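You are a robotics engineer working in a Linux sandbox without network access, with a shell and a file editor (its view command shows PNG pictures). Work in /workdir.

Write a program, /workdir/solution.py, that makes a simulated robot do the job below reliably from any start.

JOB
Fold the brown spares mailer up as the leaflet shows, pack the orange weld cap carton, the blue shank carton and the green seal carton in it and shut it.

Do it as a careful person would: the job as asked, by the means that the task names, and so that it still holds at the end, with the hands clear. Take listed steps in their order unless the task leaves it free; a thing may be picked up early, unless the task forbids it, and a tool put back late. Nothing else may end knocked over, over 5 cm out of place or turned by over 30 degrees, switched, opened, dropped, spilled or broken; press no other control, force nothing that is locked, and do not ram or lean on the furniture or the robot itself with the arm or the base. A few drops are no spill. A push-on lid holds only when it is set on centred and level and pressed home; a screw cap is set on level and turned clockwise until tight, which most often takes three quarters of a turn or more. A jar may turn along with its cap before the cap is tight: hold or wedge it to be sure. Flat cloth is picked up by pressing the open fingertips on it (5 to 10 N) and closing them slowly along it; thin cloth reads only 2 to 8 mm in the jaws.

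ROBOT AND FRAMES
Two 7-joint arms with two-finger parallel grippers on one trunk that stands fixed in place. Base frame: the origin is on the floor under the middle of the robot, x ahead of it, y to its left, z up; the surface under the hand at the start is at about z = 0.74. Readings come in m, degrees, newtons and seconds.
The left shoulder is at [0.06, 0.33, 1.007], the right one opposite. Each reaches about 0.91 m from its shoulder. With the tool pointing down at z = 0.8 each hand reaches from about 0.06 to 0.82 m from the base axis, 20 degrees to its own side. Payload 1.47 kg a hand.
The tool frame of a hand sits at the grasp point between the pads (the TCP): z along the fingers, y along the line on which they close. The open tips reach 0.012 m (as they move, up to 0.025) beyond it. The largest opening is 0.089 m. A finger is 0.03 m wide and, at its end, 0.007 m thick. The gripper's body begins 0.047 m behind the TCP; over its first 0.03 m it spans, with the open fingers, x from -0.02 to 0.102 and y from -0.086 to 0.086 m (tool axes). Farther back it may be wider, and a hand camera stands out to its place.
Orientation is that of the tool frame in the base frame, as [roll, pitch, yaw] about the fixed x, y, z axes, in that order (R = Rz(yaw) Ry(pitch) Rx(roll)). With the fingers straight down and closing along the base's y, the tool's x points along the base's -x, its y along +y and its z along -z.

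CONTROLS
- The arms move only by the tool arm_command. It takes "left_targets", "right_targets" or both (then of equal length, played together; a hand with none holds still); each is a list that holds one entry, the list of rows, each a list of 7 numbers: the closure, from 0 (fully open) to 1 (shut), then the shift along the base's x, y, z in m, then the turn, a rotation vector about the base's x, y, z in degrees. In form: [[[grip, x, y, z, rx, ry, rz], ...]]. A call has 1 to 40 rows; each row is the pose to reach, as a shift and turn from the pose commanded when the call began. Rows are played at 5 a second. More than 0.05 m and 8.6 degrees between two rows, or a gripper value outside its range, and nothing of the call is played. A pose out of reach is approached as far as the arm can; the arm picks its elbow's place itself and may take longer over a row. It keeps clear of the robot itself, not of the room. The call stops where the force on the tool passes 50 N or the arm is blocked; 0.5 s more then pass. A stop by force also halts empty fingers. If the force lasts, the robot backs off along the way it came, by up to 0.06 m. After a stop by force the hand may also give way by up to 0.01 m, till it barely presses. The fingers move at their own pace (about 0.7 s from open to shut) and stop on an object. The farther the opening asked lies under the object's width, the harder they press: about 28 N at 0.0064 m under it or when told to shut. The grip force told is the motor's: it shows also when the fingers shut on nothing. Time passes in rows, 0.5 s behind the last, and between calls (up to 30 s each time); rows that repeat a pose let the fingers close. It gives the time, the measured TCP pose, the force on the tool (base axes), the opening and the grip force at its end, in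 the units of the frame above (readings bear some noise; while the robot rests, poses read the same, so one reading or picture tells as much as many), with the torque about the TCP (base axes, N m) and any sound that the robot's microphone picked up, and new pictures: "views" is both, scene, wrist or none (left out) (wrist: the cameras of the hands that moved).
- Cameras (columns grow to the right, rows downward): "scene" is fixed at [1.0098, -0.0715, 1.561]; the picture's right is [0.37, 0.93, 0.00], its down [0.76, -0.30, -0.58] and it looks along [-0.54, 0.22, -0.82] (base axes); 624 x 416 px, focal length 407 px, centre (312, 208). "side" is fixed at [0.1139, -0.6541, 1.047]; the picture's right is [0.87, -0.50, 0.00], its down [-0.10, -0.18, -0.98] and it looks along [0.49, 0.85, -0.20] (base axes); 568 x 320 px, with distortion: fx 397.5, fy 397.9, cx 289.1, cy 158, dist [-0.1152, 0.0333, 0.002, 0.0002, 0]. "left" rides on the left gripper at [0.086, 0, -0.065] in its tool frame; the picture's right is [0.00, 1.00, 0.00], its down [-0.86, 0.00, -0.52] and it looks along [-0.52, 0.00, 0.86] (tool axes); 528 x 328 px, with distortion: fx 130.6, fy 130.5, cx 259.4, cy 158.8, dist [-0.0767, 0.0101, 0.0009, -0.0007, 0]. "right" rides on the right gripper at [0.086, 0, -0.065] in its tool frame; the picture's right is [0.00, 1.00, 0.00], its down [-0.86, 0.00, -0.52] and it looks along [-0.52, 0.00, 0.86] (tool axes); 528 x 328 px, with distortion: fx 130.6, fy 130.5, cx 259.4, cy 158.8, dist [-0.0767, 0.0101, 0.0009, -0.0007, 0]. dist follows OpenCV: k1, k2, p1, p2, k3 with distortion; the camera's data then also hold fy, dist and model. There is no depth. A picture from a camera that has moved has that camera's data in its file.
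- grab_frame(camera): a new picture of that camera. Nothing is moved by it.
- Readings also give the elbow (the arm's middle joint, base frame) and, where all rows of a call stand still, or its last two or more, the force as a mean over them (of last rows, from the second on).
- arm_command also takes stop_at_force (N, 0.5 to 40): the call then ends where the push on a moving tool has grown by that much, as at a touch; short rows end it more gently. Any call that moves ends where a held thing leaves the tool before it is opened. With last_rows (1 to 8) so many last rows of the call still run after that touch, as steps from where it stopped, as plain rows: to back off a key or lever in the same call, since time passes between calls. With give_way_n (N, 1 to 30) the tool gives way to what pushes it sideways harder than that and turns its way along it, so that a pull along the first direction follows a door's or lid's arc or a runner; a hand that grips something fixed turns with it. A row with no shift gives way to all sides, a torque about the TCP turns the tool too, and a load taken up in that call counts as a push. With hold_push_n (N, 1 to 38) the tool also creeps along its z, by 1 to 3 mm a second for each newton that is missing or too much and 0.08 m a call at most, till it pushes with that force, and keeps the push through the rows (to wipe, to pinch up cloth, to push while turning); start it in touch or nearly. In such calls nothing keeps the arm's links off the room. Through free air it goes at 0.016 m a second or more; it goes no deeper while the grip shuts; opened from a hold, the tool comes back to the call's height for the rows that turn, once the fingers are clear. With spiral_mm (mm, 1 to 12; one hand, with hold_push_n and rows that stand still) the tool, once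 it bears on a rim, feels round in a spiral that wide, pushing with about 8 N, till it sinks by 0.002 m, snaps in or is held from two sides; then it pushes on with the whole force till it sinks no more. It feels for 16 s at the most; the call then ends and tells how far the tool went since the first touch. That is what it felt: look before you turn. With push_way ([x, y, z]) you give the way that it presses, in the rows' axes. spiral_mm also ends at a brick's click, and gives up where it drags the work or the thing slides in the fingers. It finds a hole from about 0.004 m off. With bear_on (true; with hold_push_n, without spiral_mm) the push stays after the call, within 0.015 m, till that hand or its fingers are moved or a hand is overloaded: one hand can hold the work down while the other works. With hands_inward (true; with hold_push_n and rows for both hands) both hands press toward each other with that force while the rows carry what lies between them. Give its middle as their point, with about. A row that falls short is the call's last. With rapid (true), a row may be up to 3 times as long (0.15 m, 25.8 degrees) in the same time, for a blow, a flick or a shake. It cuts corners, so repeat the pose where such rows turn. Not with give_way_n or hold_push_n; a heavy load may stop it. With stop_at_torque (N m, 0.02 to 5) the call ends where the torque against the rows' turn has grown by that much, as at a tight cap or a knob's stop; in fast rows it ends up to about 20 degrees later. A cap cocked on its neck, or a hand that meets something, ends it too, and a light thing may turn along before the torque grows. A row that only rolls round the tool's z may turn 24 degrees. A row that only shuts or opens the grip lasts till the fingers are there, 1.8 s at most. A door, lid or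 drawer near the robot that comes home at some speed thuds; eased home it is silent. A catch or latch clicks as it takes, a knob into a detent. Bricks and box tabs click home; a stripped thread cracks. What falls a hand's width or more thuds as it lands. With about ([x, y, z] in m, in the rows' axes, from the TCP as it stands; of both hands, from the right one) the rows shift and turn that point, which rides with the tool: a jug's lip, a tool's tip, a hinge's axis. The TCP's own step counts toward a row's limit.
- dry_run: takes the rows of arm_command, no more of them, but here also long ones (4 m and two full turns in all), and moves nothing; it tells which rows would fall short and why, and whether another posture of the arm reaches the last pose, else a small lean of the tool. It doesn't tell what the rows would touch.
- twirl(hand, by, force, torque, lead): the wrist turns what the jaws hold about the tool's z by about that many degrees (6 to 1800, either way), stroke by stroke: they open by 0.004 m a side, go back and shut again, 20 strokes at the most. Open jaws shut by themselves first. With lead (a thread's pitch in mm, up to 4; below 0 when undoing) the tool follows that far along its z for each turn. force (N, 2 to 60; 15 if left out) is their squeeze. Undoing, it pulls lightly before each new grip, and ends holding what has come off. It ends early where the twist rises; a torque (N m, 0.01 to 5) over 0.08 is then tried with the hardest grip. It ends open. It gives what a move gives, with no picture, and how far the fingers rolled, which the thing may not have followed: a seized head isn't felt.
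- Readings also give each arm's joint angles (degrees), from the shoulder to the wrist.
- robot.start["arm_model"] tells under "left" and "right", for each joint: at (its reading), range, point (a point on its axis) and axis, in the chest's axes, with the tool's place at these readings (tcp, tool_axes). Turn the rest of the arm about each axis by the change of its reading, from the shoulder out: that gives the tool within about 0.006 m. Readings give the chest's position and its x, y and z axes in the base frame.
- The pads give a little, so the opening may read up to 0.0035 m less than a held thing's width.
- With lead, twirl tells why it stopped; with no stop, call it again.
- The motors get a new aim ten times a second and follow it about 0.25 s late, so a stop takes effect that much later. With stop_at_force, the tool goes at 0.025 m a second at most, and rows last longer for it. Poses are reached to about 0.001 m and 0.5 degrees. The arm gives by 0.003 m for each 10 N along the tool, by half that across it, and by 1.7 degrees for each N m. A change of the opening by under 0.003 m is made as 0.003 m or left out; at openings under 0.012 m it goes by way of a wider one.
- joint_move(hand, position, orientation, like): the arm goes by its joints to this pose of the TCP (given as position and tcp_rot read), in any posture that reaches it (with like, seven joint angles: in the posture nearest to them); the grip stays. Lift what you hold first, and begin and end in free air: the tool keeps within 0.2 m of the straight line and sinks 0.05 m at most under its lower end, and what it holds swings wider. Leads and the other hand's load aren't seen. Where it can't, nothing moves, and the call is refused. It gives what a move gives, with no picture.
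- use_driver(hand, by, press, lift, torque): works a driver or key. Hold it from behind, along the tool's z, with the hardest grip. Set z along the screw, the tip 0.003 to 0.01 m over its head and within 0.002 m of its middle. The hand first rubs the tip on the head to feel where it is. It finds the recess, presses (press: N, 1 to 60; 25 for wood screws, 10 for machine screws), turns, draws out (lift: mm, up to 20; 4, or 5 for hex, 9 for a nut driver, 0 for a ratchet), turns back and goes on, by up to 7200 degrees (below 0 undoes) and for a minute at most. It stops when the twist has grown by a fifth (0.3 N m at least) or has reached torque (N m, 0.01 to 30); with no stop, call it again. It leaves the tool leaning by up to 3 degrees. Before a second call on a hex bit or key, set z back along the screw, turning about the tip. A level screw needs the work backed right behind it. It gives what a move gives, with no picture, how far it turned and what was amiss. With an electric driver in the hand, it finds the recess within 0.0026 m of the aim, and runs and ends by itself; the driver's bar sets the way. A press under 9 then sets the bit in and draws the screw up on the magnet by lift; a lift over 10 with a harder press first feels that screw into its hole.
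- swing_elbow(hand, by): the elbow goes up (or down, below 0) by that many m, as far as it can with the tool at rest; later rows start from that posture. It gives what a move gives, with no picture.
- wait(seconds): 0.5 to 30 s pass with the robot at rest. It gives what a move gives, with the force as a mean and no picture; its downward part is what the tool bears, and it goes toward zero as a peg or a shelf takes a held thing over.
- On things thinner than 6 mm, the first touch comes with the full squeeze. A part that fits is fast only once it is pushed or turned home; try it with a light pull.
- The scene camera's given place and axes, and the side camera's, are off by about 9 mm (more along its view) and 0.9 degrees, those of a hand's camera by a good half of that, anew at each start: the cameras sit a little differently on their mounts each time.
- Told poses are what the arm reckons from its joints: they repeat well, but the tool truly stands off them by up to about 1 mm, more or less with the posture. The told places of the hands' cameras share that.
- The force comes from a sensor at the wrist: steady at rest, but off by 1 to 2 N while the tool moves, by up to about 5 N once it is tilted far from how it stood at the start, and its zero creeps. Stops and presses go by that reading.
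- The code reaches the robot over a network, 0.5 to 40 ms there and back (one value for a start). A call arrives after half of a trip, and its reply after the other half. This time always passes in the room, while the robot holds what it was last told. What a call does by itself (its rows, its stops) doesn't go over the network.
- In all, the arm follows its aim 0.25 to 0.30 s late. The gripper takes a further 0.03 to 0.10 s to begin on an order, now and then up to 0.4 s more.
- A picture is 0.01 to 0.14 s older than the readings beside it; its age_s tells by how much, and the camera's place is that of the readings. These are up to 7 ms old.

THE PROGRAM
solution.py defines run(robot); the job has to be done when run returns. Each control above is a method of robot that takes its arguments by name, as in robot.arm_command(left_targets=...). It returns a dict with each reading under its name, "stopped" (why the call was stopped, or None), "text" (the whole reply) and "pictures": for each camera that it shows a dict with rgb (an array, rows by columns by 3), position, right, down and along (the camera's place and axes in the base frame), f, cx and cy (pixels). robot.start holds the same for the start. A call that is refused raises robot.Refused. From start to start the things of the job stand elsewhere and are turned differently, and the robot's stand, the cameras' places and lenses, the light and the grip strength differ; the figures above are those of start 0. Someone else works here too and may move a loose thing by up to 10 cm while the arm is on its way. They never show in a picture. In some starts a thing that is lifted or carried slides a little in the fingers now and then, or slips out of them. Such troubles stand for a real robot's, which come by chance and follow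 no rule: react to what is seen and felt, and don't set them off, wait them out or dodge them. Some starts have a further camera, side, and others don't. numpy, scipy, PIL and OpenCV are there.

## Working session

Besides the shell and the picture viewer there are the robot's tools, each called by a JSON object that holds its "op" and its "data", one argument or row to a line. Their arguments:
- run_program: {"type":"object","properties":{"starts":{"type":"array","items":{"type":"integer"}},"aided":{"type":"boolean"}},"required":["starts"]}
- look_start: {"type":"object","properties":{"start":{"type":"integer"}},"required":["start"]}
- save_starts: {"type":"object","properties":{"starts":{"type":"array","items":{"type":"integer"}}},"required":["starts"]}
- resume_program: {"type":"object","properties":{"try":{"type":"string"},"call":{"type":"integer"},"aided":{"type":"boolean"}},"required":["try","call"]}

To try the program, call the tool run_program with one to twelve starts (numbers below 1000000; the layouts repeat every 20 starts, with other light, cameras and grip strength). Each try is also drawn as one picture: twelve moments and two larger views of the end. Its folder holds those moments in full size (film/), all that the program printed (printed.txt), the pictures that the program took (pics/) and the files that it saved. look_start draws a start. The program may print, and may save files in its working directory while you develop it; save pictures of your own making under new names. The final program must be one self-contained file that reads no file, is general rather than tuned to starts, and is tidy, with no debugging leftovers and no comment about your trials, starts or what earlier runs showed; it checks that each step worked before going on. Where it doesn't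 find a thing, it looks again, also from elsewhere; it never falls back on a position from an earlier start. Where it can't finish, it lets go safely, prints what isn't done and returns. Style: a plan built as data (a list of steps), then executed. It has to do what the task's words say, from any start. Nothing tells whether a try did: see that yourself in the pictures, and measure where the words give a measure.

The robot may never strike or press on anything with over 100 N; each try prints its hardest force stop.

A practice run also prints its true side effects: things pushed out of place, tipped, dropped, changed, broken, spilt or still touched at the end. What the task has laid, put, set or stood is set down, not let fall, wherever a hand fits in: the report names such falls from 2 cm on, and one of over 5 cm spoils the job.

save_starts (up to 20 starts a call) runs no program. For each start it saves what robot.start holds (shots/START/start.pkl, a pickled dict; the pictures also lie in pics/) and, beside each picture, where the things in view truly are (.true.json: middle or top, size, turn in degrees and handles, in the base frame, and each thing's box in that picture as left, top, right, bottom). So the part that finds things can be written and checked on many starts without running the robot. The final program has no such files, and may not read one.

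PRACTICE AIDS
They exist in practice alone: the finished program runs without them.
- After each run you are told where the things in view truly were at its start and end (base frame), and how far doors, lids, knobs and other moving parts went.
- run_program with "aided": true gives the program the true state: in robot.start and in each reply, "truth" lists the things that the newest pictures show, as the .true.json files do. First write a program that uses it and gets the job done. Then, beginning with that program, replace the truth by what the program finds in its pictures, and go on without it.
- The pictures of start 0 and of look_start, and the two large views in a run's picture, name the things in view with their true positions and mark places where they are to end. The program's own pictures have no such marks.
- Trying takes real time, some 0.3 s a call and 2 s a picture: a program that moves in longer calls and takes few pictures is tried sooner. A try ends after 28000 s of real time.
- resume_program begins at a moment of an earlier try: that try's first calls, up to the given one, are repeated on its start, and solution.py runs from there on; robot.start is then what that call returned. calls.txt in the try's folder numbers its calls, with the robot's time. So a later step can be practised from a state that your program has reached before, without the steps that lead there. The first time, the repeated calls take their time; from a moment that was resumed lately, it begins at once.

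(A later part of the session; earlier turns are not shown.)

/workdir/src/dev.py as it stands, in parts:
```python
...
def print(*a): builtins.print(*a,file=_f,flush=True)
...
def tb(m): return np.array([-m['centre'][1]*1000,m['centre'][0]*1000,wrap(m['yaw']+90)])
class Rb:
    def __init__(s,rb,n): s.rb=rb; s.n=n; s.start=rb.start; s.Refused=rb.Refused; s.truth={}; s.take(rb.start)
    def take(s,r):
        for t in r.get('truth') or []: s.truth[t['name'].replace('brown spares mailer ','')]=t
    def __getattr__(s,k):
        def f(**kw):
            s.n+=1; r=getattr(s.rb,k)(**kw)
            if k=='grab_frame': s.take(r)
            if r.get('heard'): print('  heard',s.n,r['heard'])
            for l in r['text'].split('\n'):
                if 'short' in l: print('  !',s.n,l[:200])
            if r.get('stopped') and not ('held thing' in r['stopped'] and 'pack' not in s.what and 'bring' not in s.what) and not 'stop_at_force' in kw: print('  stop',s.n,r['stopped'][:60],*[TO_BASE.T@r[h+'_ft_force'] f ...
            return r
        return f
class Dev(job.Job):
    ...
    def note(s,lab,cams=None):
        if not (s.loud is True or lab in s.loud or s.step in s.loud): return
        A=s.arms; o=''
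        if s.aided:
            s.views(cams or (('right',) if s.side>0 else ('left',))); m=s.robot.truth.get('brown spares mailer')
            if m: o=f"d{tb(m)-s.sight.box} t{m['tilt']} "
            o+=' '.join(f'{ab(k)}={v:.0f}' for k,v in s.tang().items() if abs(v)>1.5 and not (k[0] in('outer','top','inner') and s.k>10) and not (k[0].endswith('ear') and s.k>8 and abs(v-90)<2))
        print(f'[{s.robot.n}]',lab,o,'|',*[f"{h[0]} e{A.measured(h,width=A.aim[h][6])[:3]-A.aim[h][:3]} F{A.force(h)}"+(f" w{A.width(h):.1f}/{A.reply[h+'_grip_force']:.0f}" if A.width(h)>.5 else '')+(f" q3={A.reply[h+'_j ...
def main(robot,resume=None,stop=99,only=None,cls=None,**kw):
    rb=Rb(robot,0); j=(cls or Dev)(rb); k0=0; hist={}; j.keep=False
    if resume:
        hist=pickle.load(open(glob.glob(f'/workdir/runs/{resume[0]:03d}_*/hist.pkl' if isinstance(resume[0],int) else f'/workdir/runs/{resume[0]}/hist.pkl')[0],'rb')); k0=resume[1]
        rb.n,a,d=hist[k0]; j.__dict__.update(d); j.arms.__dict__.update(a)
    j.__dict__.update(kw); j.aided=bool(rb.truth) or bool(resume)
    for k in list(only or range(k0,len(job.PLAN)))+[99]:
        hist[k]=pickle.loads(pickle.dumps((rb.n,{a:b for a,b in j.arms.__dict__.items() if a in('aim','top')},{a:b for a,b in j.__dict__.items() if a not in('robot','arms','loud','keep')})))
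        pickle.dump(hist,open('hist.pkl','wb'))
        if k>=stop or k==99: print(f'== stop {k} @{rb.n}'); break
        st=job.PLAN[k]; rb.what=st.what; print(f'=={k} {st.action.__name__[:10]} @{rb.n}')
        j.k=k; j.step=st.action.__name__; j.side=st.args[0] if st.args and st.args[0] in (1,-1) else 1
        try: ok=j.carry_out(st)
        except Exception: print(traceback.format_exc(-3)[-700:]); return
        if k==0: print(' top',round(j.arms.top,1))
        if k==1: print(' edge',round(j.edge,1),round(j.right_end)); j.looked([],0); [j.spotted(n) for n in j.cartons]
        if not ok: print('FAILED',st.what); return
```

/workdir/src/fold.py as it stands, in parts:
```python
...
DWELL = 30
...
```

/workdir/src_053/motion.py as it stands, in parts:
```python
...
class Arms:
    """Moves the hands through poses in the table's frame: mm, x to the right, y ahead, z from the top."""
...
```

```bash
cd /workdir; ./L 1 | cut -c1-260;  ./D "resume=('054_start3',9),stop=10,loud=True,keep=True"
```

```text
#### 057_start4

==7 fold_ears @130
[133] by d[0.5 1.2 0.2] t0 rbe=-10 lbe=-10 rfe=-28 | l e[-0.6 -0.4 0.1] F[-0.1 0.1 0.] r e[-0.1 -0.3 0.7] F[0.4 -0.5 -0.4]
[136] held d[0.5 1.2 0.2] t0 lbe=-10 lfe=-28 front=90 back=83 | l e[1.8 4. 8.4] F[0.5 -2.7 25.5] w84.3/13 q3=-47 r e[0.6 -1.2 0.7] F[0.4 -0.4 -0.3]
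[138] near d[0.5 1.2 0.2] t0 lbe=-10 lfe=-28 rbe=-10 | l e[1.8 4. 8.3] F[0.7 -2.5 25.2] w84.3/13 q3=-47 r e[0.7 -0.9 0.5] F[0.5 -0.4 0.]
[141] pressed d[-0.5 -1.8 -0.8] t0 rbe=141 lbe=-10 rfe=-28 back=81 lfe=-28 | l e[1.6 3.7 8.2] F[-0.1 -2.9 25.4] w84.3/13 q3=-47 r e[1. -0.9 0.8] F[0.5 -0.7 0.2]
[143] off d[-0.5 -1.8 -0.8] t0 lbe=-10 lfe=-28 rbe=83 | l e[1.6 3.7 8.2] F[-0.2 -3.2 25.7] w84.3/13 q3=-47 r e[1.6 -0.8 0.6] F[0.3 -0.5 -0.2] q3=47
[145] near d[-0.5 -1.8 -0.8] t0 lbe=-10 lfe=-28 rfe=-28 rbe=83 | l e[1.6 3.8 8.2] F[0.2 -3.4 25.6] w84.7/13 q3=-47 r e[0.8 -0.8 0.] F[-0.1 -0.1 -0.5] q3=66
[148] pressed d[-0.5 2.2 0.2] t0 rfe=148 rbe=83 front=83 lbe=-10 lfe=-28 | l e[1. 4.5 8.1] F[-0.3 -1.9 24.9] w84.3/13 q3=-47 r e[1.1 -0.8 0.7] F[1. 0.2 -0.2] q3=107
[150] off d[-0.5 2.2 0.2] t0 lbe=-10 lfe=-28 rfe=87 | l e[1. 4.5 8.1] F[-0.6 -1.6 24.8] w84.3/13 q3=-47 r e[1.2 -0. 1.4] F[0.2 -0.4 -0.8] q3=61 [155] q=0.97 [-24 400 0] rfe=100/87 rbe=84/83 rq3=70
==8 fold_ears @155
[160] by d[0.1 0.7 -0.2] t0 lbe=-10 lfe=-28 rbe=83 | l e[-0.4 0.3 -0.1] F[-0.3 0.2 0.2] r e[-0.1 0.1 0.6] F[0.3 -0.4 -0.4]
[163] held d[0.1 0.7 -0.2] t0 rbe=83 rfe=87 front=82 back=79 | l e[-0.2 -0.1 0.1] F[-0.3 0.1 0.2] r e[-2.5 3.5 9.] F[-1.8 -3.2 22.] w82.9/10
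[165] near d[0.1 0.7 -0.2] t0 rbe=83 rfe=87 lbe=-10 | l e[-0.5 -0.2 -0.4] F[-0.6 0.6 0.1] q3=-51 r e[-2.5 3.6 9.] F[-1.9 -3.1 22.2] w83.3/10
[168] pressed d[0.1 -0.3 -0.2] t0 lbe=141 rbe=83 back=82 rfe=87 lfe=-28 | l e[-0.2 -0.7 -0.3] F[-0.9 0.2 1.] r e[-2.5 3.5 9.] F[-1.6 -3. 22.1] w83.3/11
[170] off d[0.1 -0.3 -0.2] t0 rbe=83 rfe=87 lbe=82 | l e[0.1 0.1 0.5] F[-0.8 0.4 0.8] q3=-50 r e[-2.5 3.5 9.] F[-1.2 -2.7 21.6] w83.3/10
[172] near d[0.1 -0.3 -0.2] t0 rbe=83 rfe=87 lfe=-28 lbe=82 | l e[-0.1 -0.7 0.4] F[-0.3 0.1 0.4] r e[-2.4 3.5 9.] F[-2.2 -3.2 22.] w82.9/11
[175] pressed d[11.1 35.7 -9.2] t0 lfe=-22 front=89 rfe=87 rbe=83 lbe=82 | l e[-0.5 -0. 0.2] F[-0.3 0.1 0.3] r e[-0.8 4.1 7.7] F[0.3 -1.7 18.4] w83.6/9
[177] off d[11.1 35.7 -10.2] t0 rfe=87 rbe=83 lfe=-22 front=90 | l e[0.7 0.1 -0.2] F[-0.2 0.1 0.3] r e[-0.8 4. 7.6] F[0.2 -1.9 18.5] w83.6/10
[182] q=0.80 [-13 435 -10] front=91 back=82 rfe=99/87 rbe=91/83 lfe=93/-22 lbe=10 lw=-25/0
[185] q=0.88 [-13 435 -10] front=89 back=82 rfe=98/87 rbe=90/83 lfe=-21/-22 lbe=34 lw=-25/0
[188] by d[0.2 0.9 -0.2] t0 lfe=-22 rbe=83 lbe=82 | l e[-0.7 -0.8 0.6] F[-0.1 0.2 0.1] r e[-0.2 -0.8 0.6] F[0.2 -0.5 -0.1]
[191] held d[0.2 0.9 -0.2] t0 rfe=87 rbe=83 front=90 back=80 | l e[-0.8 -1.1 0.7] F[-0.1 0.2 0.3] r e[-2.3 2.2 8.9] F[-1.4 -3.6 21.7] w83.6/11
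[193] near d[0.2 0.9 -0.2] t0 rfe=87 rbe=83 lbe=82 | l e[-0.4 -1.2 -0.] F[-0.4 0.7 0.4] r e[-2.3 2.2 9.] F[-1.4 -3.7 21.6] w83.6/10
[196] pressed d[0.2 0.9 -0.2] t0 lbe=138 lfe=-22 rfe=87 rbe=83 back=79 | l e[-0.4 -1.4 0.4] F[-0.9 0.3 0.9] r e[-2.3 2.2 8.9] F[-1.3 -3.6 21.5] w83.6/11
[198] off d[0.2 0.9 -0.2] t0 rfe=87 rbe=83 lbe=82 | l e[-0.1 -0.6 0.1] F[-0.4 0.7 0.5] r e[-2.3 2.2 8.9] F[-1.2 -3.8 21.8] w83.6/11
[200] near d[0.2 0.9 -0.2] t0 rfe=87 rbe=83 lfe=-22 lbe=82 | l e[-1. -0. 0.9] F[-0.4 0.2 0.3] r e[-2.3 2.2 8.9] F[-1.2 -3.4 21.3] w83.6/11
[203] pressed d[0.2 1.9 -0.2] t0 lfe=146 lbe=82 front=84 rfe=87 rbe=83 | l e[-1.1 -0.5 0.9] F[-0.6 0.8 0.6] r e[-2.2 2.5 8.9] F[-1. -3.3 21.4] w83.6/11
[205] off d[0.2 1.9 -0.2] t0 rfe=87 rbe=83 lfe=86 | l e[-0.2 -0.8 -0.4] F[-0.3 0.2 0.4] r e[-2.2 2.5 8.9] F[-1.1 -3.3 21.6] w83.6/11
[210] q=0.95 [-12 436 -10] front=83 back=80 rfe=101/87 lfe=92/86 lbe=85 lw=-17/0
== stop 9 @210
```

{"op": "resume_program", "data": {
  "try": "054_start3",
  "call": 203,
  "aided": true
}}

```text
start 3: the program ran to its end; ended at 474 s after 34 calls; force stops 0; side effects: none; picture: runs/058_start3/film.png
truly, at the start (base frame, m): brown spares mailer middle [0.472, -0.154, 0.741], turned 86.0 degrees; orange weld cap carton middle [0.332, 0.345, 0.753], turned 154.0 degrees; brown spares mailer inside top [0.468, -0.154, 0.743], turned 86.0 degrees; blue shank carton middle [0.346, -0.324, 0.753], turned -52.0 degrees; green seal carton middle [0.347, 0.097, 0.75], turned -91.0 degrees; brown spares mailer right inner wall middle [0.486, 0.022, 0.741], turned to 0.0 degrees (shut 90.0, open 0.0); brown spares mailer right wall top middle [0.484, -0.007, 0.741], turned to 0.0 degrees (shut 90.0, open 0.0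); brown spares mailer right outer wall middle [0.482, -0.035, 0.741], turned to -0.0 degrees (shut 90.0, open 0.0); brown spares mailer right back ear middle [0.403, -0.035, 0.741], turned to 0.0 degrees (shut 90.0, open 0.0); brown spares mailer left back ear middle [0.386, -0.261, 0.741], turned to 0.0 degrees (shut 90.0, open 0.0); brown spares mailer back wall middle [0.393, -0.148, 0.741], turned to -0.0 degrees (shut 90.0, open 0.0); brown spares mailer left outer wall middle [0.463, -0.273, 0.741], turned to -0.0 degrees (shut 90.0, open 0.0); brown spares mailer left wall top middle [0.461, -0.301, 0.741], turned to 0.0 degrees (shut 90.0, open 0.0); brown spares mailer left lid wing middle [0.306, -0.242, 0.741], turned to 0.0 degrees (shut 90.0, open 0.0); brown spares mailer right front ear middle [0.559, -0.047, 0.741], turned to -0.0 degrees (shut 90.0, open 0.0); brown spares mailer lid middle [0.315, -0.142, 0.741], turned to -0.0 degrees (shut 90.0, open 0.0)
truly, at the end (base frame, m): brown spares mailer middle [0.383, 0.049, 0.741], turned -93.0 degrees; orange weld cap carton middle [0.332, 0.345, 0.753], turned 154.0 degrees; brown spares mailer inside top [0.387, 0.049, 0.743], turned -93.0 degrees; blue shank carton middle [0.341, -0.432, 0.753], turned 2.0 degrees; green seal carton middle [0.467, 0.341, 0.75], turned -180.0 degrees; brown spares mailer right lid wing middle [0.437, -0.054, 0.846], turned to 0.0 degrees (shut 90.0, open 0.0); brown spares mailer left lid wing middle [0.445, 0.147, 0.846], turned to 0.2 degrees (shut 90.0, open 0.0); brown spares mailer left wall top middle [0.387, 0.139, 0.792], turned to 92.6 degrees (shut 90.0, open 0.0); brown spares mailer right inner wall middle [0.375, -0.127, 0.743], turned to 0.1 degrees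 (shut 90.0, open 0.0); brown spares mailer right wall top middle [0.377, -0.098, 0.742], turned to 0.2 degrees (shut 90.0, open 0.0); brown spares mailer left outer wall middle [0.387, 0.143, 0.767], turned to 89.4 degrees (shut 90.0, open 0.0); brown spares mailer right back ear middle [0.411, -0.045, 0.767], turned to 83.3 degrees (shut 90.0, open 0.0); brown spares mailer left inner wall middle [0.387, 0.136, 0.767], turned to 86.6 degrees (shut 90.0, open 0.0); brown spares mailer left front ear middle [0.356, 0.141, 0.766], turned to 89.4 degrees (shut 90.0, open 0.0); brown spares mailer right front ear middle [0.348, -0.04, 0.766], turned to 86.7 degrees (shut 90.0, open 0.0); brown spares mailer right outer wall middle [0.378, -0.07, 0.742], turned to 0.9 degrees (shut 90.0, open 0.0)
truly, parts that move: brown spares mailer right inner wall turns from 90 (shut) to 0 (open) degrees: 0 at the start, 0 to 0.9 on the way, 0.1 at the end; brown spares mailer right wall top turns from 90 (shut) to 0 (open) degrees: 0 at the start, -0.1 to 6.3 on the way, 0.2 at the end; brown spares mailer right outer wall turns from 90 (shut) to 0 (open) degrees: -0 at the start, -7.2 to 1 on the way, 0.9 at the end; brown spares mailer right back ear turns from 90 (shut) to 0 (open) degrees: 0 at the start, -27.9 to 142.2 on the way, 83.3 at the end; brown spares mailer left back ear turns from 90 (shut) to 0 (open) degrees: 0 at the start, -27.9 to 140.8 on the way, 89.4 at the end; brown spares mailer back wall turns from 90 (shut) to 0 (open) degrees: -0 at the start, -0 to 148.3 on the way, 85.2 at the end; brown spares mailer left outer wall turns from 90 (shut) to 0 (open) degrees: -0 at the start, -0 to 90.5 on the way, 89.4 at the end; brown spares mailer left wall top turns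 from 90 (shut) to 0 (open) degrees: 0 at the start, -0.2 to 98.6 on the way, 92.6 at the end
```

```bash
cd /workdir; ./L 1 | cut -c1-220 | head -30
```

```text
#### 058_start3

==9 roll_side @203
[208] pinched d[-0.3 0.7 -0.3] t0 front=82 back=80 | l e[-0. -0.1 0.1] F[-2.2 1. 1.8] r e[0.1 -0.2 0.5] F[0.1 0. 0.3] w3.2/23
[210] pressed d[-1.3 0.7 -0.3] t0 front=87 back=85 | l e[-0. -0.3 0.2] F[-2.2 1. 1.8] r e[-1.6 0.5 5.8] F[1.7 -2.2 11.5] w3.2/23
[213] under d[-0.3 -0.3 0.7] t6 front=87 back=85 | l e[-0.4 0.2 0.1] F[-2.2 1. 1.6] r e[-0. -0.2 -0.] F[0.1 0.2 -0.4] w2.7/23
[216] upright d[-0.3 -0.3 0.7] t0 li=6 lt=8 lo=90 | l e[-0.4 -0.4 0.2] F[-1.9 0.6 0.1] r e[0. 0.3 2.4] F[0.9 -0.8 5.5] w3.2/23
[219] over d[0.7 -0.3 0.7] t0 li=13 lt=60 lo=90 | l e[0. 0.2 0.5] F[-1.4 1.3 2.] w39.7/0 r e[0.5 0.2 2.3] F[0.9 -0.4 5.3] w3.2/24
[221] down d[0.7 -0.3 0.7] t0 lt=99 li=40 lo=90 front=88 | l e[0. 0.1 0.7] F[0.8 0.6 2.1] w36.7/1 r e[0.3 0. 2.] F[0.6 -0.1 4.1] w3.2/23
[223] near d[-1.3 -0.3 0.7] t0 lt=97 li=62 lo=89 | l e[0.4 0.3 -0.1] F[2.4 0.3 0.1] w21.9/9 r e[-0.8 -0.2 1.8] F[-1.8 -0.2 3.5] w3.2/23
[225] shut d[-0.3 -0.3 0.7] t0 lt=73 li=107 lo=90 | l e[-0.1 -0.1 -0.3] F[-0.3 0.5 -0.1] w9.7/26 r e[0.1 -0.3 1.8] F[-0.9 -0.7 4.5] w3.2/23
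[227] open d[-0.3 -0.3 0.7] t0 lt=78 li=101 lo=90 | l e[-0.4 -0.3 -0.4] F[-0.4 -0. 0.] w36.5/0 r e[0.2 -0.2 1.7] F[-0.5 -0.7 4.6] w3.2/23  heard 229 click, click
[230] top d[0.7 -0.3 0.7] t0 lt=94 lo=90 li=86 | l e[1.8 0.3 17.6] F[-7.8 -12.8 38.8] r e[0.5 -0.2 1.5] F[-0.3 1.7 3.4] w3.2/23 [237] q=0.88 [-49 384 -3] lo=90/89 li=87/87
== stop 10 @237
```

```bash
cd /workdir; sed -n 203,226p runs/054_start3/calls.txt | tr '\n' ';'; echo; sed -n 203,234p runs/058_start3/calls.txt | tr '\n' ';'; cd src; python3 - <<'E'
s=open('dev.py').read()
s=s.replace("""            s.n+=1; r=getattr(s.rb,k)(**kw)
""","""            s.n+=1
            if s.n<=s.upto: return {**s.start,'stopped':None,'text':''}
            r=getattr(s.rb,k)(**kw)
""")
s=s.replace("class Rb:\n","class Rb:\n    upto=0\n")
s=s.replace("""        if not (s.loud is True""","""        if s.robot.n<s.robot.upto or not (s.loud is True""")
s=s.replace("""only=None,cls=None,**kw):""","""only=None,cls=None,upto=0,**kw):""")
s=s.replace("""    j.__dict__.update(kw);""","""    rb.upto=upto; ts=Arms.take_stock
    if upto: Arms.take_stock=lambda a: ts(a) if rb.n>upto else None
    j.__dict__.update(kw);""")
open('dev.py','w').write(s)
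E
```

```text
203 417.6 s grab_frame;204 426.4 s arm_command;205 428.7 s arm_command;206 431.4 s arm_command;207 433.2 s arm_command;208 434.7 s arm_command;209 435.7 s arm_command;210 436.8 s arm_command;211 437.7 s arm_command;212 443.1 s arm_command;213 444.8 s arm_command;214 446.4 s arm_command;215 450.1 s arm_command;216 452.2 s arm_command;217 454.4 s arm_command;218 455.7 s arm_command;219 457.4 s arm_command;220 460.2 s arm_command;221 460.9 s arm_command;222 462.5 s arm_command;223 463.6 s arm_command;224 472.1 s arm_command;225 473.6 s arm_command;226 473.6 s grab_frame;
203 417.6 s grab_frame;204 425.7 s arm_command;205 428.1 s arm_command;206 430.8 s arm_command;207 432.3 s arm_command;208 432.3 s grab_frame;209 433.9 s arm_command;210 433.9 s grab_frame;211 434.9 s arm_command;212 436.1 s arm_command;213 436.1 s grab_frame;214 437.0 s arm_command;215 442.4 s arm_command;216 442.4 s grab_frame;217 444.2 s arm_command;218 445.7 s arm_command;219 445.8 s grab_frame;220 449.5 s arm_command;221 449.5 s grab_frame;222 451.8 s arm_command;223 451.8 s grab_frame;224 454.3 s arm_command;225 454.3 s grab_frame;226 455.7 s arm_command;227 455.7 s grab_frame;228 457.5 s arm_command;229 460.2 s arm_command;230 460.2 s grab_frame;231 461.2 s arm_command;232 462.5 s arm_command;233 463.6 s arm_command;234 472.2 s arm_command;
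```

```bash
cd /workdir; ./D "resume=('054_start3',9),stop=10,loud=True,keep=True,upto=216"
```

```text
(no output)
```

{"op": "resume_program", "data": {
  "try": "054_start3",
  "call": 216,
  "aided": true
}}

```text
start 3: the program ran to its end; ended at 474 s after 15 calls; force stops 0; side effects: none; picture: runs/059_start3/film.png
truly, at the start (base frame, m): brown spares mailer middle [0.472, -0.154, 0.741], turned 86.0 degrees; orange weld cap carton middle [0.332, 0.345, 0.753], turned 154.0 degrees; brown spares mailer inside top [0.468, -0.154, 0.743], turned 86.0 degrees; blue shank carton middle [0.346, -0.324, 0.753], turned -52.0 degrees; green seal carton middle [0.347, 0.097, 0.75], turned -91.0 degrees; brown spares mailer right inner wall middle [0.486, 0.022, 0.741], turned to 0.0 degrees (shut 90.0, open 0.0); brown spares mailer right wall top middle [0.484, -0.007, 0.741], turned to 0.0 degrees (shut 90.0, open 0.0); brown spares mailer right outer wall middle [0.482, -0.035, 0.741], turned to -0.0 degrees (shut 90.0, open 0.0); brown spares mailer right back ear middle [0.403, -0.035, 0.741], turned to 0.0 degrees (shut 90.0, open 0.0); brown spares mailer left back ear middle [0.386, -0.261, 0.741], turned to 0.0 degrees (shut 90.0, open 0.0); brown spares mailer back wall middle [0.393, -0.148, 0.741], turned to -0.0 degrees (shut 90.0, open 0.0); brown spares mailer left outer wall middle [0.463, -0.273, 0.741], turned to -0.0 degrees (shut 90.0, open 0.0); brown spares mailer left wall top middle [0.461, -0.301, 0.741], turned to 0.0 degrees (shut 90.0, open 0.0); brown spares mailer left lid wing middle [0.306, -0.242, 0.741], turned to 0.0 degrees (shut 90.0, open 0.0); brown spares mailer right front ear middle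 [0.559, -0.047, 0.741], turned to -0.0 degrees (shut 90.0, open 0.0); brown spares mailer lid middle [0.315, -0.142, 0.741], turned to -0.0 degrees (shut 90.0, open 0.0)
truly, at the end (base frame, m): brown spares mailer middle [0.383, 0.05, 0.741], turned -93.0 degrees; orange weld cap carton middle [0.332, 0.345, 0.753], turned 154.0 degrees; brown spares mailer inside top [0.387, 0.049, 0.743], turned -93.0 degrees; blue shank carton middle [0.341, -0.432, 0.753], turned 2.0 degrees; green seal carton middle [0.467, 0.341, 0.75], turned -180.0 degrees; brown spares mailer right lid wing middle [0.44, -0.053, 0.846], turned to 0.0 degrees (shut 90.0, open 0.0); brown spares mailer left wall top middle [0.389, 0.174, 0.785], turned to 55.4 degrees (shut 90.0, open 0.0); brown spares mailer left inner wall middle [0.388, 0.15, 0.799], turned to 47.1 degrees (shut 90.0, open 0.0); brown spares mailer left lid wing middle [0.449, 0.147, 0.846], turned to 0.2 degrees (shut 90.0, open 0.0); brown spares mailer left outer wall middle [0.388, 0.159, 0.762], turned to 51.3 degrees (shut 90.0, open 0.0); brown spares mailer right inner wall middle [0.375, -0.126, 0.743], turned to 0.1 degrees (shut 90.0, open 0.0); brown spares mailer right wall top middle [0.376, -0.098, 0.742], turned to 0.2 degrees (shut 90.0, open 0.0); brown spares mailer right back ear middle [0.411, -0.044, 0.767], turned to 83.3 degrees (shut 90.0, open 0.0); brown spares mailer left front ear middle [0.356, 0.143, 0.767], turned to 85.1 degrees (shut 90.0, open 0.0); brown spares mailer left back ear middle [0.42, 0.141, 0.767], turned to 82.9 degrees (shut 90.0, open 0.0); brown spares mailer right front ear middle [0.347, -0.04, 0.767], turned to 86.7 degrees (shut 90.0, open 0.0)
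truly, parts that move: brown spares mailer right inner wall turns from 90 (shut) to 0 (open) degrees: 0 at the start, 0 to 0.1 on the way, 0.1 at the end; brown spares mailer right wall top turns from 90 (shut) to 0 (open) degrees: 0 at the start, -0.1 to 0.2 on the way, 0.2 at the end; brown spares mailer right outer wall turns from 90 (shut) to 0 (open) degrees: -0 at the start, -0 to 1 on the way, 0.9 at the end; brown spares mailer right back ear turns from 90 (shut) to 0 (open) degrees: 0 at the start, 0 to 90.5 on the way, 83.3 at the end; brown spares mailer left back ear turns from 90 (shut) to 0 (open) degrees: 0 at the start, 0 to 90 on the way, 82.9 at the end; brown spares mailer back wall turns from 90 (shut) to 0 (open) degrees: -0 at the start, -0 to 85.4 on the way, 85.4 at the end; brown spares mailer left outer wall turns from 90 (shut) to 0 (open) degrees: -0 at the start, -0 to 90.5 on the way, 51.3 at the end; brown spares mailer left wall top turns from 90 (shut) to 0 (open) degrees: 0 at the start, -0.1 to 98.9 on the way, 55.4 at the end
```

```bash
cd /workdir; ./L 1 | cut -c1-220 | head -30
```

```text
#### 059_start3

==9 roll_side @203
[217] near d[-1.3 0.7 -0.3] t0 lt=97 li=63 lo=89 | l e[0.8 0. -0.] F[1.6 0.3 0.1] w21.6/9 r e[-0.9 0.1 1.7] F[-0.9 -0.2 3.3] w3.2/24
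[219] shut d[-2.3 0.7 -0.3] t0 lt=77 li=93 lo=89 | l e[0.5 -0.3 0.6] F[1.8 0.8 0.2] w15.7/16 r e[-1.7 -0.4 1.9] F[-2.3 -0.7 3.1] w3.2/23
[221] open d[-1.3 0.7 -0.3] t0 lt=79 li=77 lo=88 | l e[-0.1 -0.4 0.1] F[0.9 0.1 0.3] w35.6/1 r e[-0.5 0. 1.9] F[-2. -0.4 3.5] w3.2/23
[224] top d[-0.3 0.7 -0.3] t0 li=71 lt=50 lo=53 | l e[2.6 -0.1 17.6] F[-7.7 -13.3 40.6] r e[-0.1 0.2 1.7] F[-0.8 2.4 2.6] w3.2/24 [231] q=0.79 [-50 385 -3] err[-0.2 1.9 -0.4] lw=9/0 lo=90/51 li=87/47
== stop 10 @231
```

```bash
cd /workdir; sed -n 151,160p runs/054_start3/calls.txt | tr '\n' ';'; ./D "resume=('054_start3',7),stop=8,loud=True,keep=True,upto=152"
```

```text
151 283.3 s grab_frame;152 285.8 s arm_command;153 287.0 s arm_command;154 288.9 s arm_command;155 290.9 s arm_command;156 299.4 s arm_command;157 301.7 s arm_command;158 305.1 s arm_command;159 307.4 s arm_command;160 316.0 s arm_command;
```

{"op": "resume_program", "data": {
  "try": "054_start3",
  "call": 152,
  "aided": true
}}

```text
start 3: the program ran to its end; ended at 376 s after 53 calls; force stops 0; side effects: none; picture: runs/060_start3/film.png
truly, at the start (base frame, m): brown spares mailer middle [0.472, -0.154, 0.741], turned 86.0 degrees; orange weld cap carton middle [0.332, 0.345, 0.753], turned 154.0 degrees; brown spares mailer inside top [0.468, -0.154, 0.743], turned 86.0 degrees; blue shank carton middle [0.346, -0.324, 0.753], turned -52.0 degrees; green seal carton middle [0.347, 0.097, 0.75], turned -91.0 degrees; brown spares mailer right inner wall middle [0.486, 0.022, 0.741], turned to 0.0 degrees (shut 90.0, open 0.0); brown spares mailer right wall top middle [0.484, -0.007, 0.741], turned to 0.0 degrees (shut 90.0, open 0.0); brown spares mailer right outer wall middle [0.482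, -0.035, 0.741], turned to -0.0 degrees (shut 90.0, open 0.0); brown spares mailer right back ear middle [0.403, -0.035, 0.741], turned to 0.0 degrees (shut 90.0, open 0.0); brown spares mailer left back ear middle [0.386, -0.261, 0.741], turned to 0.0 degrees (shut 90.0, open 0.0); brown spares mailer back wall middle [0.393, -0.148, 0.741], turned to -0.0 degrees (shut 90.0, open 0.0); brown spares mailer left outer wall middle [0.463, -0.273, 0.741], turned to -0.0 degrees (shut 90.0, open 0.0); brown spares mailer left wall top middle [0.461, -0.301, 0.741], turned to 0.0 degrees (shut 90.0, open 0.0); brown spares mailer left lid wing middle [0.306, -0.242, 0.741], turned to 0.0 degrees (shut 90.0, open 0.0); brown spares mailer right front ear middle [0.559, -0.047, 0.741], turned to -0.0 degrees (shut 90.0, open 0.0); brown spares mailer lid middle [0.315, -0.142, 0.741], turned to -0.0 degrees (shut 90.0, open 0.0)
truly, at the end (base frame, m): brown spares mailer middle [0.371, 0.061, 0.741], turned -99.0 degrees; orange weld cap carton middle [0.332, 0.345, 0.753], turned 154.0 degrees; brown spares mailer inside top [0.374, 0.061, 0.743], turned -99.0 degrees; blue shank carton middle [0.341, -0.432, 0.753], turned 2.0 degrees; green seal carton middle [0.467, 0.341, 0.75], turned -180.0 degrees; brown spares mailer right lid wing middle [0.427, -0.049, 0.845], turned to 1.4 degrees (shut 90.0, open 0.0); brown spares mailer left front ear middle [0.323, 0.182, 0.764], turned to -18.4 degrees (shut 90.0, open 0.0); brown spares mailer right inner wall middle [0.344, -0.113, 0.742], turned to 0.7 degrees (shut 90.0, open 0.0); brown spares mailer right back ear middle [0.392, -0.036, 0.77], turned to 83.0 degrees (shut 90.0, open 0.0); brown spares mailer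 left lid wing middle [0.457, 0.15, 0.845], turned to 1.4 degrees (shut 90.0, open 0.0); brown spares mailer left inner wall middle [0.397, 0.235, 0.742], turned to 0.1 degrees (shut 90.0, open 0.0); brown spares mailer right wall top middle [0.348, -0.085, 0.742], turned to 1.1 degrees (shut 90.0, open 0.0); brown spares mailer left wall top middle [0.393, 0.207, 0.742], turned to -0.1 degrees (shut 90.0, open 0.0); brown spares mailer right outer wall middle [0.353, -0.056, 0.742], turned to 0.0 degrees (shut 90.0, open 0.0); brown spares mailer left outer wall middle [0.388, 0.179, 0.742], turned to 0.0 degrees (shut 90.0, open 0.0); brown spares mailer right front ear middle [0.322, -0.025, 0.769], turned to 84.8 degrees (shut 90.0, open 0.0)
truly, parts that move: brown spares mailer right inner wall turns from 90 (shut) to 0 (open) degrees: 0 at the start, 0 to 0.7 on the way, 0.7 at the end; brown spares mailer right wall top turns from 90 (shut) to 0 (open) degrees: 0 at the start, 0 to 4.6 on the way, 1.1 at the end; brown spares mailer right outer wall turns from 90 (shut) to 0 (open) degrees: -0 at the start, -5.3 to 0.6 on the way, 0 at the end; brown spares mailer right back ear turns from 90 (shut) to 0 (open) degrees: 0 at the start, -27.9 to 141.7 on the way, 83 at the end; brown spares mailer left back ear turns from 90 (shut) to 0 (open) degrees: 0 at the start, -38.6 to 0.3 on the way, -19.5 at the end; brown spares mailer back wall turns from 90 (shut) to 0 (open) degrees: -0 at the start, -0 to 148.3 on the way, 80.2 at the end; brown spares mailer left outer wall turns from 90 (shut) to 0 (open) degrees: -0 at the start, -0.4 to 2.1 on the way, 0 at the end; brown spares mailer left wall top turns from 90 (shut) to 0 (open) degrees: 0 at the start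, -0.2 to 0.4 on the way, -0.1 at the end
```

```bash
cd /workdir; ./L 1 | cut -c1-200 | head -12
```

```text
#### 060_start3

==7 fold_ears @151
[154] by d[0.3 1.1 0.2] t0 rfe=-18 lfe=-18 lbe=-10 | l e[-0.2 -0.6 0.3] F[-0.3 0. 0.] r e[0.8 -1.6 0.2] F[0. 0.4 0.]
[157] held d[0.3 1.1 0.2] t0 lbe=-10 lfe=-18 front=87 back=80 | l e[2.3 3. 8.7] F[1.4 -1.6 22.7] w84.0/11 r e[0.9 -1.8 0.3] F[0.2 0.2 0.1]
[159] near d[0.3 1.1 0.2] t0 lbe=-10 lfe=-18 rbe=-10 | l e[2.3 2.8 8.7] F[1.7 -2.2 23.] w84.0/10 r e[1.3 -1.5 -0.9] F[0.1 0.2 -0.2] q3=-57
[162] pressed d[-50.7 -7.9 0.2] t1 rbe=8 lbe=-39 rt=5 ro=-5 lfe=-18 | l e[-3.5 2.9 3.] F[-10.2 2.2 8.9] w83.7/4 r e[11. 0.7 3.9] F[20. -4.7 24.2] q3=-49
[164] off d[-46.7 -14.9 -2.8] t0 lbe=-32 lfe=-18 back=126 front=87 | l e[0.5 2.4 1.6] F[-2.3 1.8 8.8] w83.7/4 r e[-0.7 0.3 -2.] F[-0.3 0.1 -0.1] q3=-56
[166] near d[-46.7 -14.9 -2.8] t0 lbe=-32 lfe=-18 rfe=-18 back=125 front=87 | l e[0.5 2.5 1.6] F[-1.5 2. 9.2] w83.7/5 r e[-0.5 0.1 -1.8] F[0.3 0.6 0.3]
[169] pressed d[-50.7 -13.9 -2.8] t2 lo=2 lbe=-34 rw=14 rfe=-18 lfe=-18 | l e[-3.3 3.3 1.6] F[-8.8 2.5 8.3] w84.0/4 r e[3.3 -0.9 -2.5] F[10.2 -2. 2.9]
[171] off d[-47.7 -19.9 -4.8] t0 lbe=-28 lfe=-18 back=121 front=87 | l e[-0.2 2.2 1.7] F[-3. 1.7 8.4] w83.2/3 r e[0.4 -0.8 -2.1] F[0.1 0.4 0.] [176] q=0.79 [-61 369 -9] rfe=-11 rbe=93/1 rw=24/1 lw=-26
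```

```bash
cd /workdir/src; cat clear.py; cat > ex.py <<'E'
from dev import *
from fold import *
class X(Dev):
    def go(self,speed=200,hold=0,feel=None,side=1,**paths):
        if hold==DWELL:
            P=paths['right']
            for i in range(0,len(P),2):
                super().go(speed,0,feel,side,right=P[i:i+2]); self.note(f'p{i}'); print('    ',np.int32(self.arms.reply['right_joint angles']))
            raise SystemExit
        return super().go(speed,hold,feel,side,**paths)
E
sed -i 's/except Exception: print(traceback.format_exc(-3)\[-700:\]); return/except SystemExit: return\n        except Exception: print(traceback.format_exc(-2)[-500:]); return/' dev.py; ../X "resume=('054_start3',7),stop=8,loud=True,upto=152"
```

```text
"""offline clearance between gripper and panels"""
from blank import *
np.set_printoptions(precision=1,suppress=True,linewidth=200)
def _box(x0,x1,y0,y1,h0,h1,step=4):
    g=[np.linspace(a,b,max(2,int(abs(b-a)/step)+2)) for a,b in((x0,x1),(y0,y1),(h0,h1))]
    P=np.stack(np.meshgrid(*g,indexing='ij'),-1); m=np.ones(P.shape[:3],bool); m[1:-1,1:-1,1:-1]=False
    return P[m]
def grip_pts(w):
    """tool frame points (x, y, height above tip)"""
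    o={}; h=w/2; fl=np.interp(w,[0,45,89],[50,70,82]); d=np.interp(w,[0,45,89],[0,1.5,16.8])
    f=[_box(-15,15,h,h+7,0,10,2),_box(-15,15,h,h+12,10,42,3)]
    for t in np.linspace(0,1,6): f.append(_box(-15,15,h+(12-8)*1+t*(fl-h-16),h+12+t*(fl-h-12),42+20*t,46+20*t,4))
    f.append(_box(-15,15,fl-20,fl,62,100,5))
    f=np.vstack(f); o['fin']=np.vstack([f,f*[1,-1,1]]); 
    o['tip']=o['fin'][o['fin'][:,2]<=42]; o['knuckle']=o['fin'][o['fin'][:,2]>42]; del o['fin']
    o['body']=np.vstack([_box(-26,26,-52,52,72-d,105-d,6),_box(-55,35,-52,52,105-d,145-d,6),_box(-42,42,-42,42,145-d,260-d,8)])
    o['cam']=np.vstack([_box(82,112,-22,22,90-d,120-d,5),_box(35,100,-15,15,115-d,150-d,6)])
    return o
def world(p):
    R=attitude(p[3],p[4:6]); return {k:(v*[1,1,-1])@R.T+p[:3] for k,v in grip_pts(p[6]).items()}
def pdist(P,poly):
    poly=np.array(poly,float); a=poly; b=np.roll(poly,-1,0); e=b-a
    d=P[:,None,:2]-a; t=np.clip((d*e).sum(-1)/(e*e).sum(-1),0,1); dd=np.linalg.norm(d-t[...,None]*e,axis=-1).min(1)
    cr=e[:,0]*d[...,1]-e[:,1]*d[...,0]; ins=(cr>=0).all(1)|(cr<=0).all(1)
    return np.hypot(np.where(ins,0,dd),P[:,2]-HINGE_Z)-CARD/2
def nm(k): return k if isinstance(k,str) else k[0]+'-+'[k[1]>0]
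def clr(p,ang,lim=8,skip=(),extra=()):
    W=world(p); pl=panel_places(ang); o=[]
    for k,(_,_,_,poly) in PANELS.items():
        if k in skip: continue
        R,t=pl[k]
        for part,P in W.items():
            d=pdist((P-t)@R,poly).min()
            if d<lim: o.append(f'{part}/{nm(k)}:{d:.0f}')
    for part,P in W.items():
        if P[:,2].min()<(0 if part=='tip' else lim): o.append(f'{part}/table:{P[:,2].min():.0f}')
        for n,c,s in extra:
            d=np.linalg.norm(np.maximum(np.abs(P-c)-np.array(s)/2,0),axis=1).min()
            if d<lim: o.append(f'{part}/{n}:{d:.0f}')
    return ' '.join(o)
def hh(p,q):
    from scipy.spatial import cKDTree
    return cKDTree(np.vstack(list(world(p).values()))).query(np.vstack(list(world(q).values())))[0].min()
def state(front=84,back=84,lid=0,tuck=0,fe=(0,0),be=(0,0),wing=(0,0),chain=((0,0,0),(0,0,0))):
    a=dict(front=front,back=back,lid=lid,tuck=tuck)
    for i,s in enumerate((-1,1)):
        a['front ear',s]=fe[i]; a['back ear',s]=be[i]; a['wing',s]=wing[i]
        for n,v in zip(('outer','top','inner'),chain[i]): a[n,s]=v
    return a
def draw(file,items,scale=1.3):
    """items: list of (angles,[poses]); three orthographic views each"""
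    rows=[]
    for ang,ps in items:
        pl=panel_places(ang); ims=[]
        for ax in ((0,2),(1,2),(0,1)):
            im=np.full((int(260*scale),int(340*scale),3),255,np.uint8)
            off=np.array([170,20 if ax[1]==2 else 130])
            px=lambda P:np.int32(np.c_[(P[:,ax[0]]+off[0])*scale,im.shape[0]-(P[:,ax[1]]+off[1])*scale])
            for p,c in zip(ps,((200,120,120),(120,190,120))):
                for P in world(p).values():
                    for u in px(P): cv2.circle(im,tuple(map(int,u)),0,c)
            for k,(_,_,_,poly) in PANELS.items():
                R,t=pl[k]; cv2.polylines(im,[px(np.c_[poly,np.full(len(poly),HINGE_Z)]@R.T+t)],True,(20,60,160))
            ims.append(im)
        rows.append(np.hstack(ims))
    cv2.imwrite(file,np.vstack(rows))
```

{"op": "resume_program", "data": {
  "try": "054_start3",
  "call": 152,
  "aided": true
}}

```text
start 3: the program ran to its end; ended at 300 s after 21 calls; force stops 0; side effects: spares mailer right back ear is still touched; spares mailer left back ear is still touched; spares mailer left inner is still touched; picture: runs/061_start3/film.png
truly, at the start (base frame, m): brown spares mailer middle [0.472, -0.154, 0.741], turned 86.0 degrees; orange weld cap carton middle [0.332, 0.345, 0.753], turned 154.0 degrees; brown spares mailer inside top [0.468, -0.154, 0.743], turned 86.0 degrees; blue shank carton middle [0.346, -0.324, 0.753], turned -52.0 degrees; green seal carton middle [0.347, 0.097, 0.75], turned -91.0 degrees; brown spares mailer right inner wall middle [0.486, 0.022, 0.741], turned to 0.0 degrees (shut 90.0, open 0.0); brown spares mailer right wall top middle [0.484, -0.007, 0.741], turned to 0.0 degrees (shut 90.0, open 0.0); brown spares mailer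 right outer wall middle [0.482, -0.035, 0.741], turned to -0.0 degrees (shut 90.0, open 0.0); brown spares mailer right back ear middle [0.403, -0.035, 0.741], turned to 0.0 degrees (shut 90.0, open 0.0); brown spares mailer left back ear middle [0.386, -0.261, 0.741], turned to 0.0 degrees (shut 90.0, open 0.0); brown spares mailer back wall middle [0.393, -0.148, 0.741], turned to -0.0 degrees (shut 90.0, open 0.0); brown spares mailer left outer wall middle [0.463, -0.273, 0.741], turned to -0.0 degrees (shut 90.0, open 0.0); brown spares mailer left wall top middle [0.461, -0.301, 0.741], turned to 0.0 degrees (shut 90.0, open 0.0); brown spares mailer left lid wing middle [0.306, -0.242, 0.741], turned to 0.0 degrees (shut 90.0, open 0.0); brown spares mailer right front ear middle [0.559, -0.047, 0.741], turned to -0.0 degrees (shut 90.0, open 0.0); brown spares mailer lid middle [0.315, -0.142, 0.741], turned to -0.0 degrees (shut 90.0, open 0.0)
truly, at the end (base frame, m): brown spares mailer middle [0.391, 0.062, 0.744], turned -91.0 degrees; orange weld cap carton middle [0.332, 0.345, 0.753], turned 154.0 degrees; brown spares mailer inside top [0.395, 0.062, 0.745], turned -91.0 degrees; blue shank carton middle [0.341, -0.432, 0.753], turned 2.0 degrees; green seal carton middle [0.467, 0.341, 0.75], turned -180.0 degrees; brown spares mailer left wall top middle [0.392, 0.21, 0.742], turned to -0.1 degrees (shut 90.0, open 0.0); brown spares mailer left inner wall middle [0.393, 0.238, 0.742], turned to 0.1 degrees (shut 90.0, open 0.0); brown spares mailer left outer wall middle [0.392, 0.181, 0.742], turned to 1.5 degrees (shut 90.0, open 0.0); brown spares mailer right back ear middle [0.424, -0.051, 0.763], turned to 11.1 degrees (shut 90.0, open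 0.0); brown spares mailer left back ear middle [0.435, 0.175, 0.763], turned to -11.6 degrees (shut 90.0, open 0.0); brown spares mailer right wall top middle [0.389, -0.086, 0.741], turned to 6.0 degrees (shut 90.0, open 0.0); brown spares mailer right outer wall middle [0.389, -0.057, 0.744], turned to -7.0 degrees (shut 90.0, open 0.0); brown spares mailer right inner wall middle [0.388, -0.114, 0.742], turned to 0.8 degrees (shut 90.0, open 0.0); brown spares mailer left front ear middle [0.329, 0.175, 0.765], turned to -18.4 degrees (shut 90.0, open 0.0); brown spares mailer left lid wing middle [0.38, 0.165, 0.823], turned to 0.2 degrees (shut 90.0, open 0.0); brown spares mailer right front ear middle [0.326, -0.049, 0.771], turned to -18.4 degrees (shut 90.0, open 0.0)
truly, parts that move: brown spares mailer right inner wall turns from 90 (shut) to 0 (open) degrees: 0 at the start, 0 to 0.8 on the way, 0.8 at the end; brown spares mailer right wall top turns from 90 (shut) to 0 (open) degrees: 0 at the start, 0 to 6.1 on the way, 6 at the end; brown spares mailer right outer wall turns from 90 (shut) to 0 (open) degrees: -0 at the start, -7.6 to 0.2 on the way, -7 at the end; brown spares mailer right back ear turns from 90 (shut) to 0 (open) degrees: 0 at the start, -10.1 to 13.6 on the way, 11.1 at the end; brown spares mailer left back ear turns from 90 (shut) to 0 (open) degrees: 0 at the start, -11.6 to 0 on the way, -11.6 at the end; brown spares mailer back wall turns from 90 (shut) to 0 (open) degrees: -0 at the start, -0 to 80.3 on the way, 80.3 at the end; brown spares mailer left outer wall turns from 90 (shut) to 0 (open) degrees: -0 at the start, -0.7 to 1.6 on the way, 1.5 at the end; brown spares mailer left wall top turns from 90 (shut) to 0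 (open) degrees: 0 at the start, -0.2 to 0.2 on the way, -0.1 at the end
```

```bash
cd /workdir; ./L 1 | sed 's/| l e.*r e/| r e/' | cut -c1-200 | tail -n +6
```

```text
[157] held d[0.3 1.1 0.2] t0 lbe=-10 lfe=-18 front=87 back=80 | r e[0.9 -1.8 0.3] F[0.2 0.2 0.1]
[159] near d[0.3 1.1 0.2] t0 lbe=-10 lfe=-18 rbe=-10 | r e[1. -1.4 -1.1] F[0.1 0.4 0.2] q3=-56
[161] p0 d[0.3 0.1 0.2] t0 lbe=-10 lfe=-18 | r e[4.6 1.1 2.9] F[6.9 1.1 6.9] q3=-53  [66 23 -53 134 77 52 37]
[163] p2 d[0.3 1.1 0.2] t0 rbe=9 lbe=-10 lfe=-18 | r e[3.8 0.6 2.2] F[5.5 0.7 5.5] q3=-53  [71 18 -53 141 84 43 31]
[165] p4 d[-0.7 0.1 0.2] t1 rbe=14 rt=5 ro=-6 lbe=-10 lfe=-18 rfe=-18 | r e[6.3 1.8 2.1] F[9.6 1.7 8.3] q3=-52  [74 12 -52 146 95 33 20]
[167] p6 d[-4.7 -2.9 -0.8] t2 rbe=12 rt=6 ro=-8 lo=2 lbe=-10 lfe=-18 rfe=-18 | r e[10.1 2.4 2.9] F[15.2 3.3 10.2] q3=-51  [78 9 -50 149 111 27 7]
[169] p8 d[-21.7 -8.9 -1.8] t2 rbe=12 lo=2 rt=6 ro=-8 lbe=-10 lfe=-18 rfe=-18 | r e[8.9 1.9 4.1] F[14. 1.6 13.9] q3=-50  [82 9 -50 149 130 25 -8]
[171] p10 d[-34.7 -10.9 -1.8] t2 lo=2 rbe=12 lbe=-10 rt=6 ro=-7 lfe=-18 rfe=-18 | r e[11.6 0.6 4.7] F[20. -1. 19.7] q3=-50  [85 10 -50 149 142 24 -17]
[173] p12 d[-42.7 -7.9 -0.8] t1 rbe=11 lbe=-12 rt=6 ro=-7 lfe=-18 rfe=-18 | r e[19. -1.9 4.3] F[29.9 -6.2 25.6] q3=-51  [87 12 -50 147 141 24 -13]
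```

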